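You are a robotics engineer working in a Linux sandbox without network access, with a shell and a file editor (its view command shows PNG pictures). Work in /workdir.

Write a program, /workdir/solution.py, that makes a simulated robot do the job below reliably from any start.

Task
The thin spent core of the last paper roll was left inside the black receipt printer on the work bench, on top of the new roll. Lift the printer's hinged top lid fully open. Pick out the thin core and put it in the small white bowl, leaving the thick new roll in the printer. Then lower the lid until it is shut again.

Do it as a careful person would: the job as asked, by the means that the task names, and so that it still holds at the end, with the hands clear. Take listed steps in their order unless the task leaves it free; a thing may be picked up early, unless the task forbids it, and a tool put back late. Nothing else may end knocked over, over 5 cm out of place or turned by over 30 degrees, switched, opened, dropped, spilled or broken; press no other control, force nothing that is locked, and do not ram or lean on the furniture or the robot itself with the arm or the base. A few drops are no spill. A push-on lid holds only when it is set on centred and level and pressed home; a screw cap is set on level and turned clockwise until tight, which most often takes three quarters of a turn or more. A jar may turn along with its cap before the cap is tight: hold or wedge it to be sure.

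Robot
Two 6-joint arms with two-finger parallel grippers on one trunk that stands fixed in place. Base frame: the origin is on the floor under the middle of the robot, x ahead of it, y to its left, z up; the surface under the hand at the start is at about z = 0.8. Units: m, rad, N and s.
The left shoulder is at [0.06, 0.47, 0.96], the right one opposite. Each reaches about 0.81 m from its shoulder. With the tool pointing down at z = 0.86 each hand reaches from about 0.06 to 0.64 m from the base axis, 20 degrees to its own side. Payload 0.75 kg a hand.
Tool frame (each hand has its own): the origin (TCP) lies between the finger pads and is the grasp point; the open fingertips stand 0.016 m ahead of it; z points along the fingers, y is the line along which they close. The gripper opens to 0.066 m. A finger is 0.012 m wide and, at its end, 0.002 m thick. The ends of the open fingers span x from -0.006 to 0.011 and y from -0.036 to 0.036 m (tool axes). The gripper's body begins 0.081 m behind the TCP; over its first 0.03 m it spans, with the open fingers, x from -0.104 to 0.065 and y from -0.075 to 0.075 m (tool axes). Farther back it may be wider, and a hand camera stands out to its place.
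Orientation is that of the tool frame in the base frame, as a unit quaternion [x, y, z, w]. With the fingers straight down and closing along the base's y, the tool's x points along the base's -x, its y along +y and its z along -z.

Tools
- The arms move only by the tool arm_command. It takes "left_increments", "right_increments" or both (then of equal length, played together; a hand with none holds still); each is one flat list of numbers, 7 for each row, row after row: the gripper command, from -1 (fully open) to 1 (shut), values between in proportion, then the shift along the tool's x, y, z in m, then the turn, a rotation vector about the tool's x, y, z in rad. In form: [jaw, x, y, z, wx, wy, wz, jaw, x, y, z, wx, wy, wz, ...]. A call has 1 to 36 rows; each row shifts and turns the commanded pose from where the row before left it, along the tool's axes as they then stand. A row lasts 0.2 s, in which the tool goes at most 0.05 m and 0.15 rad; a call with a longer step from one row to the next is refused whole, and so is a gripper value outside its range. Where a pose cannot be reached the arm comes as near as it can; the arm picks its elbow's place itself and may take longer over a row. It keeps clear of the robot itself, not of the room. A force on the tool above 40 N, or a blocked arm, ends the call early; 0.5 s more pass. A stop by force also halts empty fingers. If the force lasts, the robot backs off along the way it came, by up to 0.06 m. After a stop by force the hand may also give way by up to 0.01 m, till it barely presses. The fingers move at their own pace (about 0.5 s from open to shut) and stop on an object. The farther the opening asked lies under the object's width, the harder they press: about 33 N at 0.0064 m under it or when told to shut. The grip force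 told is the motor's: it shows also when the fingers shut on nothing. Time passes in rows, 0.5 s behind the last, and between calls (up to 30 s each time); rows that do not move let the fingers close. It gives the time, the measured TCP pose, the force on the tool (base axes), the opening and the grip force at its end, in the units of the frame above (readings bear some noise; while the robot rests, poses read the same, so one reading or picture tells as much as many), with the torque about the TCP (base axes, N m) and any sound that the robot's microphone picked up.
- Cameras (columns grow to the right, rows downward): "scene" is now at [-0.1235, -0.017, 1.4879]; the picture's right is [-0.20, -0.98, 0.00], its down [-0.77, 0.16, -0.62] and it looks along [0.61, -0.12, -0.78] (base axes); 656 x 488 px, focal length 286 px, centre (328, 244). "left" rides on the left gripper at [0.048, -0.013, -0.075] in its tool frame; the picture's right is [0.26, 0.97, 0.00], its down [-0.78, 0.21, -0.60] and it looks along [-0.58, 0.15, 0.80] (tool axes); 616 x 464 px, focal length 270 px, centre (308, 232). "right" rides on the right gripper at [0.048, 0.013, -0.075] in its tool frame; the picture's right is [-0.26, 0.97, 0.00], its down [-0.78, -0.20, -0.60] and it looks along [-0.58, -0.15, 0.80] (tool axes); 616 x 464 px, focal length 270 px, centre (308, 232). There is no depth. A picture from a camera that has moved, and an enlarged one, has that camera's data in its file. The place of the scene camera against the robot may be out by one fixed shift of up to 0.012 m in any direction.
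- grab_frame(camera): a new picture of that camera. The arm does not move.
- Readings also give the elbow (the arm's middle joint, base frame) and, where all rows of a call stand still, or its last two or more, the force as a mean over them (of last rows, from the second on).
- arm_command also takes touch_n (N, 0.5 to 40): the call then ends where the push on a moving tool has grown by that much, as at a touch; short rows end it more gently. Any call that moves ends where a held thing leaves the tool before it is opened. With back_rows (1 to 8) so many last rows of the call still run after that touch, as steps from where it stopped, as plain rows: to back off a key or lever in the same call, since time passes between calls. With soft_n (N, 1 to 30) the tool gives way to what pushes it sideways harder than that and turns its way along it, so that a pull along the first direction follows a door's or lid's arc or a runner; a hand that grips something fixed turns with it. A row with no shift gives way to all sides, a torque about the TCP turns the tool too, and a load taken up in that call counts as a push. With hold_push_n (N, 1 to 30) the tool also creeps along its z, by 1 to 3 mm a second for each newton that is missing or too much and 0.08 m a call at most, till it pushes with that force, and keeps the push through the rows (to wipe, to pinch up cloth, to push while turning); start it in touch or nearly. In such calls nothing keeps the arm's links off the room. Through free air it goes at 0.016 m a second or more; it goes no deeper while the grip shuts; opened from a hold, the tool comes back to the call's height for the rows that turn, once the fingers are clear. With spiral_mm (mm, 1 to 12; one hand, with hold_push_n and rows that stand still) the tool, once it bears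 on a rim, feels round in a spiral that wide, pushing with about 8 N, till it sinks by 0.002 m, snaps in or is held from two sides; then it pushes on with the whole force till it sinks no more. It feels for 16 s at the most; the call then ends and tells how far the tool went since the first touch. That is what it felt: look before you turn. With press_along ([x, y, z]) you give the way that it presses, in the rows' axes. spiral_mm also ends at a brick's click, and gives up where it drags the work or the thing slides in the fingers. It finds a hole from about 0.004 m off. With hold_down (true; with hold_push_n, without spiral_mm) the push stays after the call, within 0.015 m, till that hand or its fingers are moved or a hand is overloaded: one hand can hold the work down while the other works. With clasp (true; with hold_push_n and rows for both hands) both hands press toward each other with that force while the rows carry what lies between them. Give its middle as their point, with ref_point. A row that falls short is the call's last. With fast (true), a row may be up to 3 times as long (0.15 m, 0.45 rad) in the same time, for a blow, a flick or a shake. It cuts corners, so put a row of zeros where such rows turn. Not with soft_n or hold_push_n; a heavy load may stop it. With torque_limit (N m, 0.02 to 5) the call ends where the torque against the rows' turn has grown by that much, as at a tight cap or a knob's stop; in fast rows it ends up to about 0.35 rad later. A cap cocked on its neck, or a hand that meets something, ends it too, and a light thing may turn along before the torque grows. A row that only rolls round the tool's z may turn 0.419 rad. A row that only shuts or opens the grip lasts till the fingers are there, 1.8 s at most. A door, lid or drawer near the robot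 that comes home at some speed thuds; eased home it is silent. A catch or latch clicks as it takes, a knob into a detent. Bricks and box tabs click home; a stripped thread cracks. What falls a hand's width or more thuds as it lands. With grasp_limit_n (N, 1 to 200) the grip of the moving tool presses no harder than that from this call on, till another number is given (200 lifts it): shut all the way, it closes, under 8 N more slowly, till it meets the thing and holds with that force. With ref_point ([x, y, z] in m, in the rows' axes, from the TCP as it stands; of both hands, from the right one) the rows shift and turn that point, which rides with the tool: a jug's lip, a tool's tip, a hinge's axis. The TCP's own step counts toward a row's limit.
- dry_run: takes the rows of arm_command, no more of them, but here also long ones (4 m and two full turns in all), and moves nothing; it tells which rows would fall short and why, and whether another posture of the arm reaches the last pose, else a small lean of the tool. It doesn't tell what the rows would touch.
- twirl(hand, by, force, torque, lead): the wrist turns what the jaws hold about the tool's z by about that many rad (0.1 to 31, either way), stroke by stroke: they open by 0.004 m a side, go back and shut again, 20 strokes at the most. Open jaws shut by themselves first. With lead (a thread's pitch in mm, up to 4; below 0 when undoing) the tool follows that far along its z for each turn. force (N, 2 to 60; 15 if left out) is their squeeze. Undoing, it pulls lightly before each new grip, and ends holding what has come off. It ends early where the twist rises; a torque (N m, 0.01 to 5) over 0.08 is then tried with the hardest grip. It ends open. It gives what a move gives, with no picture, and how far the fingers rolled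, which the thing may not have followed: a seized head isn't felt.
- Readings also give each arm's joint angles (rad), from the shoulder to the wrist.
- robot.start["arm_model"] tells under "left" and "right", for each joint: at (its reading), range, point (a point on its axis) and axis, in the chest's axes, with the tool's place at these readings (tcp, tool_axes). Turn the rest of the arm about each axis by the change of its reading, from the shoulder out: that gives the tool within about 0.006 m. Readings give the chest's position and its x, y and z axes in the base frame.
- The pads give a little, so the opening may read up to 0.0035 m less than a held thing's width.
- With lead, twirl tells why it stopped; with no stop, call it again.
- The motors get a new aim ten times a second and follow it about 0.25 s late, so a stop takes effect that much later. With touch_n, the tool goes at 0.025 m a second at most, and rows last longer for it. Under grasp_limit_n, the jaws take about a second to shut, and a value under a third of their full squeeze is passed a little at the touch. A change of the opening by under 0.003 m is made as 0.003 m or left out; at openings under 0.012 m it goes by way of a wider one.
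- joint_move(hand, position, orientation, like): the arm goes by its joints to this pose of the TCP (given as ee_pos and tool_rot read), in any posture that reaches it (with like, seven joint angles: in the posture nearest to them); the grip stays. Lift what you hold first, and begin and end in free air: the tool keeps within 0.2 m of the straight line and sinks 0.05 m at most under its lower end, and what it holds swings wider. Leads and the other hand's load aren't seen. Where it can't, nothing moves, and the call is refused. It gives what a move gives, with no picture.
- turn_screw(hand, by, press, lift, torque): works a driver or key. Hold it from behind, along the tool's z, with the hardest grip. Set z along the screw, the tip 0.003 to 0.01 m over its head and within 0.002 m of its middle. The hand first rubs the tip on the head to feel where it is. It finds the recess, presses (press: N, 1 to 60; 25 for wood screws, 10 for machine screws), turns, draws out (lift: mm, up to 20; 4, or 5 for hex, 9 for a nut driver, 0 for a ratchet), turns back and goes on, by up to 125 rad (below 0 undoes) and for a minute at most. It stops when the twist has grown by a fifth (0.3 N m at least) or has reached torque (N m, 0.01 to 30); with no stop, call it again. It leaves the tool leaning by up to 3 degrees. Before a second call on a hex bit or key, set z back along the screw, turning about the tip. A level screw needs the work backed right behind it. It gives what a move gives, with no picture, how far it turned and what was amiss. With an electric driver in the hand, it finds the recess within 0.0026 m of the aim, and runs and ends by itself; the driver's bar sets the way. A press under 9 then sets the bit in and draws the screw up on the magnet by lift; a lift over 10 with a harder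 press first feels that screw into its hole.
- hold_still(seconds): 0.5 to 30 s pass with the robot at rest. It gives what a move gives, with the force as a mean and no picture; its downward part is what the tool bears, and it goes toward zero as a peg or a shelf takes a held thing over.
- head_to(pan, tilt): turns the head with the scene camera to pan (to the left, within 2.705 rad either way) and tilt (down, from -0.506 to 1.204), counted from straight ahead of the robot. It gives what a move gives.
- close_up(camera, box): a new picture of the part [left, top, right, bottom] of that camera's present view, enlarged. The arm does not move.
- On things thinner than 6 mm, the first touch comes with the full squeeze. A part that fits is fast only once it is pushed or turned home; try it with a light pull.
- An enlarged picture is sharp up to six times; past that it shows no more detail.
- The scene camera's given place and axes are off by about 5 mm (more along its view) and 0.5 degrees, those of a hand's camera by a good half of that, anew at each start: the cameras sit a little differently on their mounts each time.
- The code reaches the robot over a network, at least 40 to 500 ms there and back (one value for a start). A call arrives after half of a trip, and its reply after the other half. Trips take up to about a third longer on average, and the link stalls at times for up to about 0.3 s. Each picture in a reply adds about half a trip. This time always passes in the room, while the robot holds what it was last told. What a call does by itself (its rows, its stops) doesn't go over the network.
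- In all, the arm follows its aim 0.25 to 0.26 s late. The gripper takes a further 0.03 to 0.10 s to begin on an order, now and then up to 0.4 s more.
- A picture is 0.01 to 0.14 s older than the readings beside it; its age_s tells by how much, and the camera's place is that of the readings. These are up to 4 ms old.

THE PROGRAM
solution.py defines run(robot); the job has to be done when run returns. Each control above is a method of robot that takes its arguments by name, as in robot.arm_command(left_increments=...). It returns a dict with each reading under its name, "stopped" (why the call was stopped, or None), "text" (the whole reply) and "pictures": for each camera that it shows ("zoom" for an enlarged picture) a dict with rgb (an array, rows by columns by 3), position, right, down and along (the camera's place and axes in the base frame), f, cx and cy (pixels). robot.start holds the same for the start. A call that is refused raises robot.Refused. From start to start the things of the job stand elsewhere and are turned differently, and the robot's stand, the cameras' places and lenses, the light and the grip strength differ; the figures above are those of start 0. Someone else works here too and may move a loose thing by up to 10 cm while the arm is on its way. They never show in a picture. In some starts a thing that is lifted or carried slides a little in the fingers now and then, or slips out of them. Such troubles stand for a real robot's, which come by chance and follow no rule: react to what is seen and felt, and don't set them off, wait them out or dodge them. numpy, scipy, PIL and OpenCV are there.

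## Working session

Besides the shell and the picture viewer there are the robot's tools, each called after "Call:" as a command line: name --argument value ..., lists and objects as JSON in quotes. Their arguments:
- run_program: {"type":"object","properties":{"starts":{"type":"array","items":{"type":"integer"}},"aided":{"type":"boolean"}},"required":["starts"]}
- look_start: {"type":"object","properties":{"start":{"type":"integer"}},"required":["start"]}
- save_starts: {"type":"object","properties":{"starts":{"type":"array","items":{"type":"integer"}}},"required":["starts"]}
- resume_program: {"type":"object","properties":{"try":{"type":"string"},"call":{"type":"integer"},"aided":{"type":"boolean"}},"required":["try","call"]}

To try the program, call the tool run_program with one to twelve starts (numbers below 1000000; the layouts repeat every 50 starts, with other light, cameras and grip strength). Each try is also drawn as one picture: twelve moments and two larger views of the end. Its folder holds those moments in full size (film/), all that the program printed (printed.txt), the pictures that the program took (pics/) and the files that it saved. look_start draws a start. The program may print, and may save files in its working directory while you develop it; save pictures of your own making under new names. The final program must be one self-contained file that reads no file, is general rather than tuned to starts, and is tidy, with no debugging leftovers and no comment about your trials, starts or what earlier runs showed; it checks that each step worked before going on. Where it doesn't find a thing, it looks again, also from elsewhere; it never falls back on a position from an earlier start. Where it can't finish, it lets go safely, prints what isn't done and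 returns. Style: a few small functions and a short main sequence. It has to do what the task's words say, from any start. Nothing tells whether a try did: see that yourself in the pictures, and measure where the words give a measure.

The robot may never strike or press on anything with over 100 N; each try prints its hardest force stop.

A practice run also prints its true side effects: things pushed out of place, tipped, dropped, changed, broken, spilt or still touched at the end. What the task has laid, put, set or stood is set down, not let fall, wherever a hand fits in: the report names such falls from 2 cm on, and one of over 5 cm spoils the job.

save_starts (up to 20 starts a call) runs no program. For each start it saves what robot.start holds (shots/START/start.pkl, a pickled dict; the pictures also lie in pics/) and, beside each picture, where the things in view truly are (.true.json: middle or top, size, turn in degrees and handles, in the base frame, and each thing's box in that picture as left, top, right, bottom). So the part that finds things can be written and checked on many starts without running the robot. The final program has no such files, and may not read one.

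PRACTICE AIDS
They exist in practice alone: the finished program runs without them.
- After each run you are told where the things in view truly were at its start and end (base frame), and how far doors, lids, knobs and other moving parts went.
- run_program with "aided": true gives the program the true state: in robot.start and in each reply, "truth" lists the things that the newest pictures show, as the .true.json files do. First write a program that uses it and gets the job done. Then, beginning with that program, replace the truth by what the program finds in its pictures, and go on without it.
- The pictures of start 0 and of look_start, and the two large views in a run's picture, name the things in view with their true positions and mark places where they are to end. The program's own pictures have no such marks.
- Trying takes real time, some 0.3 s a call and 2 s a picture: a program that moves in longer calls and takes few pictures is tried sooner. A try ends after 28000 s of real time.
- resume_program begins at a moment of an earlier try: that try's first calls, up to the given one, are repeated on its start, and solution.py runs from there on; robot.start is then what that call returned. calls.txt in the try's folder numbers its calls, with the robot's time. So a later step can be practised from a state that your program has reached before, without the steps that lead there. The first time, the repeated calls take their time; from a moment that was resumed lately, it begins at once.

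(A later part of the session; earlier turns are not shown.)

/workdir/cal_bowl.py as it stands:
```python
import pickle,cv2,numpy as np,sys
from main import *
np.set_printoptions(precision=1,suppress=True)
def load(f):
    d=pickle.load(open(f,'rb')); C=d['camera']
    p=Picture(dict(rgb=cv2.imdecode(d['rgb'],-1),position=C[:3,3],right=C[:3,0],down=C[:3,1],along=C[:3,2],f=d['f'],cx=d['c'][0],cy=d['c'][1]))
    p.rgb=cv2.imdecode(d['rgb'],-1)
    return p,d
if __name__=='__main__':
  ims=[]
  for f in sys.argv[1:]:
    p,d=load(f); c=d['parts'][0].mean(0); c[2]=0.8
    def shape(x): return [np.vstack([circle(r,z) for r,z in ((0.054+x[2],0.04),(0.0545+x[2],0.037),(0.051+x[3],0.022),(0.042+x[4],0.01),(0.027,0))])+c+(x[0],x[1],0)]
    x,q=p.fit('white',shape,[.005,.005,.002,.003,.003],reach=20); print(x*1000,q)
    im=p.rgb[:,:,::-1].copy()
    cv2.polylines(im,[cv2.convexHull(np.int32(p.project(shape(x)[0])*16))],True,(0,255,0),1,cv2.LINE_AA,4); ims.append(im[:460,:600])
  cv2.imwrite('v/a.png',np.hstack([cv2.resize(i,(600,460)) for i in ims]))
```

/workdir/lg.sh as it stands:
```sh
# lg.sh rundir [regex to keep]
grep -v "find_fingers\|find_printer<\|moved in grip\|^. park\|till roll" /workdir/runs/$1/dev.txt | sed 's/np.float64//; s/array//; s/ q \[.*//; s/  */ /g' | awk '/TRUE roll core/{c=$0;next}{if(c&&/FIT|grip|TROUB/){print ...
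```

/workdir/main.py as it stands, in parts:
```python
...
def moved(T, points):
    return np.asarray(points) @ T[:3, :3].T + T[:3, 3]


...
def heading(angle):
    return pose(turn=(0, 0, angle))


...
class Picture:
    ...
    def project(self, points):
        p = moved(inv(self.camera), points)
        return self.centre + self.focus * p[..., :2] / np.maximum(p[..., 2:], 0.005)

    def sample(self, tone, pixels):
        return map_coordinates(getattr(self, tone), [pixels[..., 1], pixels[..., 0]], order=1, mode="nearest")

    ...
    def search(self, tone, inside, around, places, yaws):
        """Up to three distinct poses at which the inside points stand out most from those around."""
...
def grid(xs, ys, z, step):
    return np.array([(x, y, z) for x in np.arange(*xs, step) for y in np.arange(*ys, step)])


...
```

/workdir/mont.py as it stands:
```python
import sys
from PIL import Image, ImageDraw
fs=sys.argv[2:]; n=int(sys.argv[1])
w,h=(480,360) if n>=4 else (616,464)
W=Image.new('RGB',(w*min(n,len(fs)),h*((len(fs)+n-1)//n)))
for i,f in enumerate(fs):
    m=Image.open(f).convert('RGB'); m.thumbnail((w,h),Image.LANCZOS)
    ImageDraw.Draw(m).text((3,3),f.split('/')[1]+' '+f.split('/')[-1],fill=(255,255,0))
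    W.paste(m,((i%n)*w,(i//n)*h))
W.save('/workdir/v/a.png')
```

View /workdir/v/a.png

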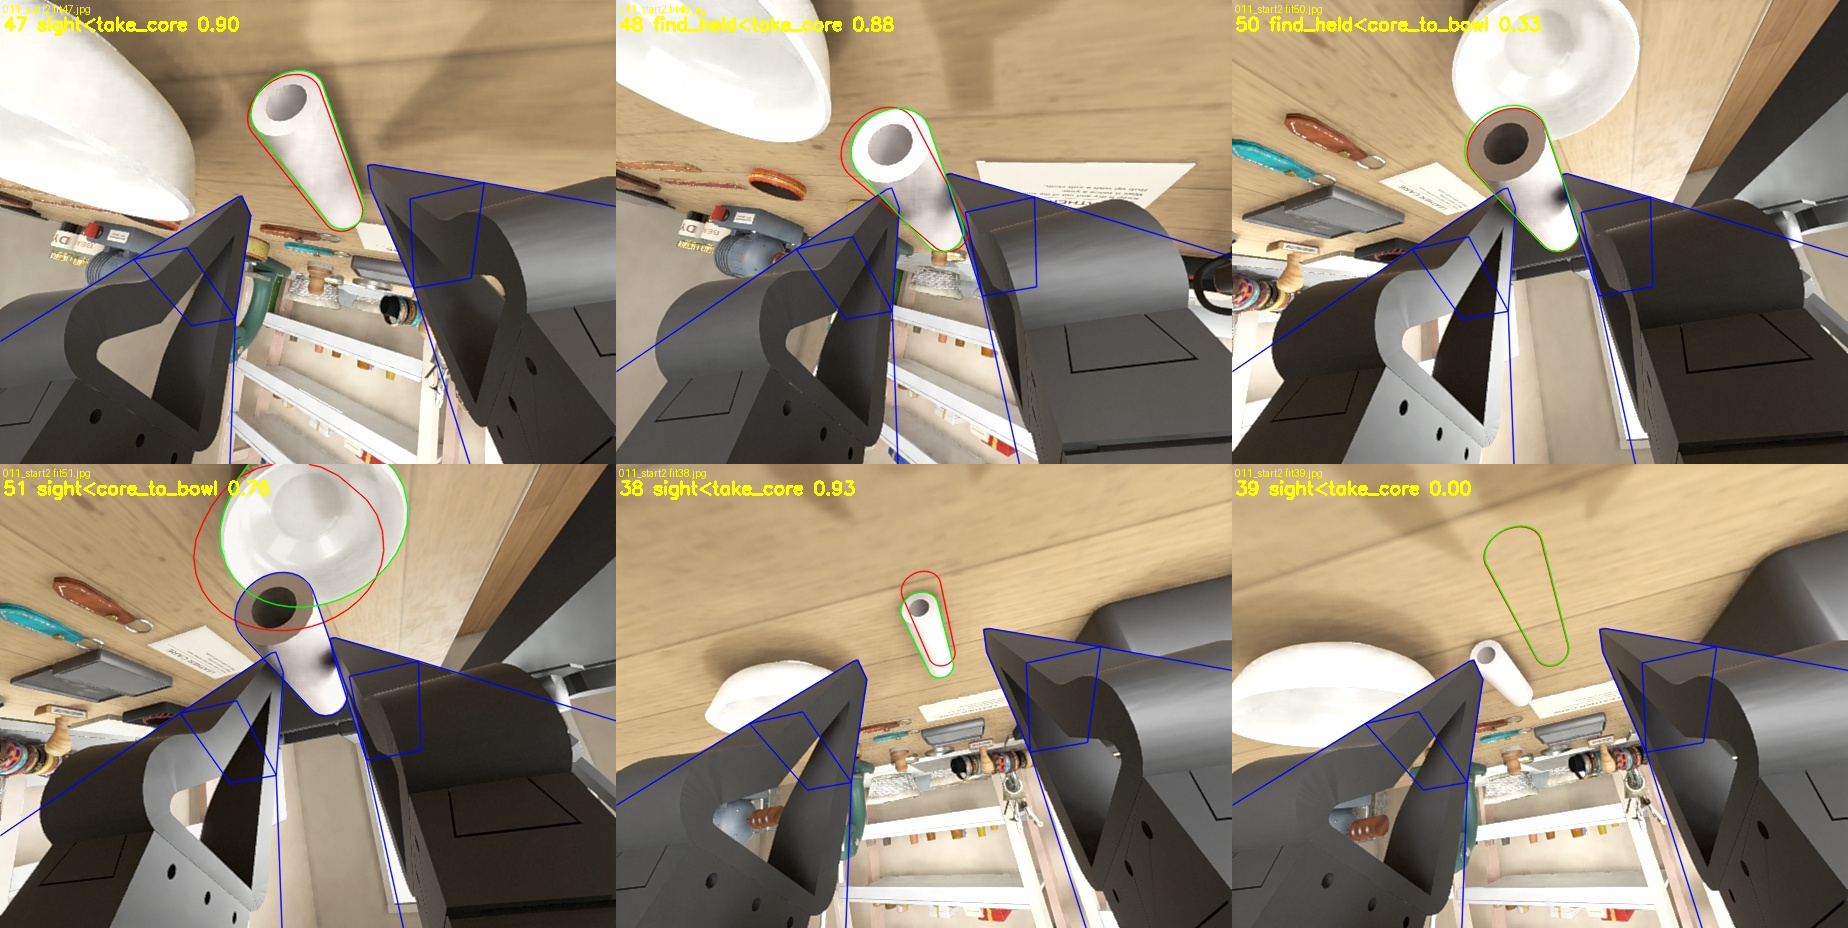

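```bash
cd /workdir && grep -n "find_bowl white" runs/011_start0/dev.txt runs/011_start19/dev.txt | cut -c1-90; ls runs/011_start19/pics/*_right.png runs/011_start0/pics/*_right.png | sed 's/.*start//' | tr '\n' ' '; grep -B3 "FIT 49" runs/011_start19/dev.txt | cut -c1-100;  grep  "FIT 4[3-8]" runs/011_start19/dev.txt | cut -c1-100
```

```text
runs/011_start0/dev.txt:18:  FIT 7 find_white<find_bowl white share 0.83 x [-2.9 -6.9  0.1
runs/011_start0/dev.txt:78:  FIT 21 find_white<find_bowl white share 0.79 x [-1.2 -7.1  0.
runs/011_start0/dev.txt:105:  FIT 25 find_white<find_bowl white share 0.78 x [-8.8  1.6  0
runs/011_start19/dev.txt:17:  FIT 7 find_white<find_bowl white share 0.66 x [ 0.7 -6.1  0.
runs/011_start19/dev.txt:87:  FIT 26 find_white<find_bowl white share 0.54 x [-5.  -6.   1
runs/011_start19/dev.txt:117:  FIT 39 find_white<find_bowl white share 0.53 x [ 3.3 -5.2  
runs/011_start19/dev.txt:145:  FIT 43 find_white<find_bowl white share 0.53 x [-10.5  -9.2
runs/011_start19/dev.txt:161:  FIT 51 find_white<find_bowl white share 0.12 x [-25.6  -3. 
runs/011_start19/dev.txt:162:  FIT 52 find_white<find_bowl white share 0.55 x [-10.7 -10.2
runs/011_start19/dev.txt:178:  FIT 60 find_white<find_bowl white share 0.12 x [-25.6  -3. 
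runs/011_start19/dev.txt:179:  FIT 61 find_white<find_bowl white share 0.55 x [-10.7 -10.2
runs/011_start19/dev.txt:195:  FIT 69 find_white<find_bowl white share 0.12 x [-25.6  -3. 
runs/011_start19/dev.txt:196:  FIT 70 find_white<find_bowl white share 0.55 x [-10.7 -10.2
0/pics/000_right.png 0/pics/007_right.png 0/pics/016_right.png 0/pics/018_right.png 0/pics/020_right.png 0/pics/030_right.png 0/pics/081_right.png 0/pics/082_right.png 0/pics/084_right.png 0/pics/086_right.png 0/pics/090_right.png 0/pics/094_right.png 0/pics/099_right.png 19/pics/000_right.png 19/pics/007_right.png 19/pics/099_right.png 19/pics/101_right.png 19/pics/103_right.png 19/pics/110_right.png 19/pics/120_right.png 19/pics/121_right.png 19/pics/124_right.png 19/pics/126_right.png 19/pics/128_right.png 19/pics/132_right.png 19/pics/135_right.png 19/pics/140_right.png 19/pics/152_right.png 19/pics/157_right.png 19/pics/170_right.png 19/pics/175_right.png 19/pics/188_right.png 19/pics/193_right.png   FIT 48 find_white<find_core white share 0.53 x [ 3.2 -0.   0.3 -5.6]
   find_core (array([ 0.5492, -0.442 ,  0.8113]), np.float64(89.7)) 
r take_core    t199 to [ 0.549 -0.513  0.889] err [1.8 1.4 5.8] rot [ 0.1 -0.2 -0.4] w 0.0495 F [ 4.
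  FIT 49 sight<take_core white share 0.31 x [-1.   5.3 -3.1  8.2 -8.2 14.6]
  FIT 43 find_white<find_bowl white share 0.53 x [-10.5  -9.2   1.5   0. ]
  FIT 44 find_white<find_core white share 0.38 x [ 6.2  3.   1.8 -2.4]
  FIT 45 find_white<find_core white share 0.47 x [  0.2  -2.3   0.5 -26.9]
  FIT 46 find_white<find_core white share 0.32 x [-2.1 -1.1 -0.5  2. ]
  FIT 47 find_white<find_core white share 0.39 x [   1.7    1.     0.4 -257.5]
  FIT 48 find_white<find_core white share 0.53 x [ 3.2 -0.   0.3 -5.6]
```

```bash
cd /workdir && R=runs/011_start19; Z=runs/011_start0; python3 mont.py 4 $R/fit26.jpg $R/fit43.jpg $R/fit48.jpg $R/fit49.jpg $R/fit41.jpg $R/pics/124_right.png $R/pics/128_right.png $R/pics/132_right.png $Z/fit25.jpg $Z/pics/086_right.png $Z/pics/090_right.png $R/fit38.jpg
```

```text
(no output)
```

View /workdir/v/a.png

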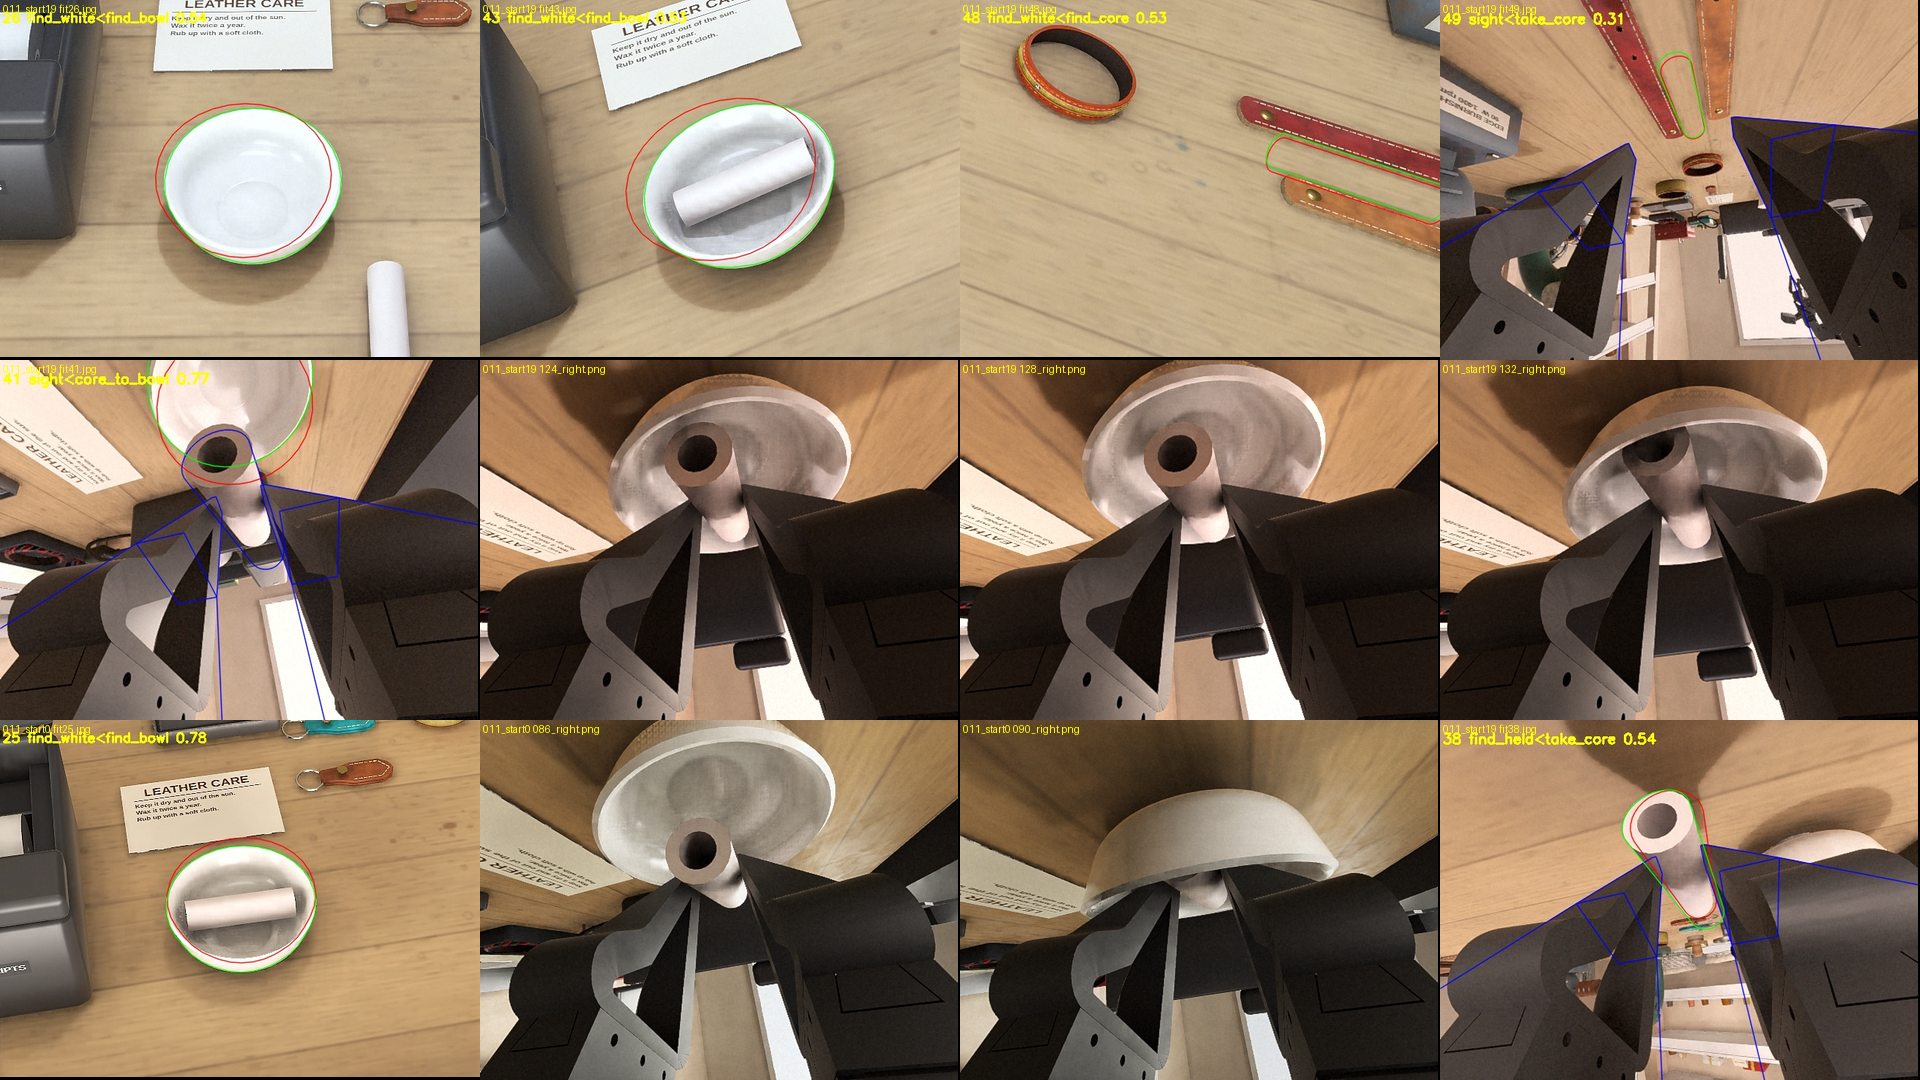

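```bash
cd /workdir
cat > t_bar.py <<'E'
import numpy as np,glob,pickle,cv2,re,sys
from main import *
from cal_bowl import load
np.set_printoptions(precision=1,suppress=True)
inside=np.array([(x,0,0) for x in np.linspace(-.024,.024,9)])
around=np.array([(x,y,0) for x in np.linspace(-.024,.024,5) for y in (-.016,.016)])
for run in sorted(glob.glob('runs/'+sys.argv[1])):
  for l in open(run+'/dev.txt'):
    m=re.search(r'FIT (\d+) find_white<find_bowl white share (\S+)',l)
    if m and float(m[2])>.45:
      p,d=load(f'{run}/fit{int(m[1]):02d}.pkl'); c=d['parts'][0].mean(0); c[2]=.8
      places=c+grid((-.016,.017),(-.016,.017),.027,.004); sc=[]
      for yaw in np.radians(range(0,180,10)):
        a,b=(p.sample('white',p.project(places[:,None]+moved(heading(yaw),q))) for q in (inside,around))
        sc.append(np.percentile(a,25,axis=1)-np.percentile(b,70,axis=1))
      print(run[5:],m[1],round(np.max(sc),3))
E
python3 t_bar.py '01[01]*'
cat > t_held2.py <<'E'
import numpy as np,glob,pickle,cv2,re,sys
import main
from main import *
from cal_bowl import load
ims=[]
for run in sorted(glob.glob('runs/'+sys.argv[1])):
  for l in open(run+'/dev.txt'):
    m=re.search(r'FIT (\d+) find_held',l)
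    if m:
      p,d=load(f'{run}/fit{int(m[1]):02d}.pkl'); im=p.rgb[:,:,::-1].copy()
      P=d['parts'][0]; a,b=P[:32].mean(0),P[32:].mean(0)
      if a[2]>b[2]: ring=P[32:]; a=b
      else: ring=P[:32]
      for Q,c in ((P,(0,255,0)),(a+(ring-a)*6/11,(0,0,255))): cv2.polylines(im,[cv2.convexHull(np.int32(p.project(Q)*16))],True,c,1,cv2.LINE_AA,4)
      ims.append(cv2.resize(im[40:280,190:410],None,fx=2,fy=2))
while len(ims)%4: ims.append(0*ims[0])
cv2.imwrite('v/a.png',np.vstack([np.hstack(ims[i:i+4]) for i in range(0,len(ims),4)]))
E
python3 t_held2.py '01[01]*'
```

```text
010_start0 8 0.031
010_start0 21 0.025
010_start2 9 0.015
011_start0 7 0.034
011_start0 21 0.034
011_start0 25 0.678
011_start19 7 0.016
011_start19 26 0.014
011_start19 39 0.015
011_start19 43 0.305
011_start19 52 0.301
011_start19 61 0.3
011_start19 70 0.307
011_start2 8 0.021
011_start2 28 0.017
011_start2 35 0.026
011_start2 41 0.017
011_start2 49 0.017
011_start2 53 0.362
011_start2 62 0.393
011_start2 65 0.391
```

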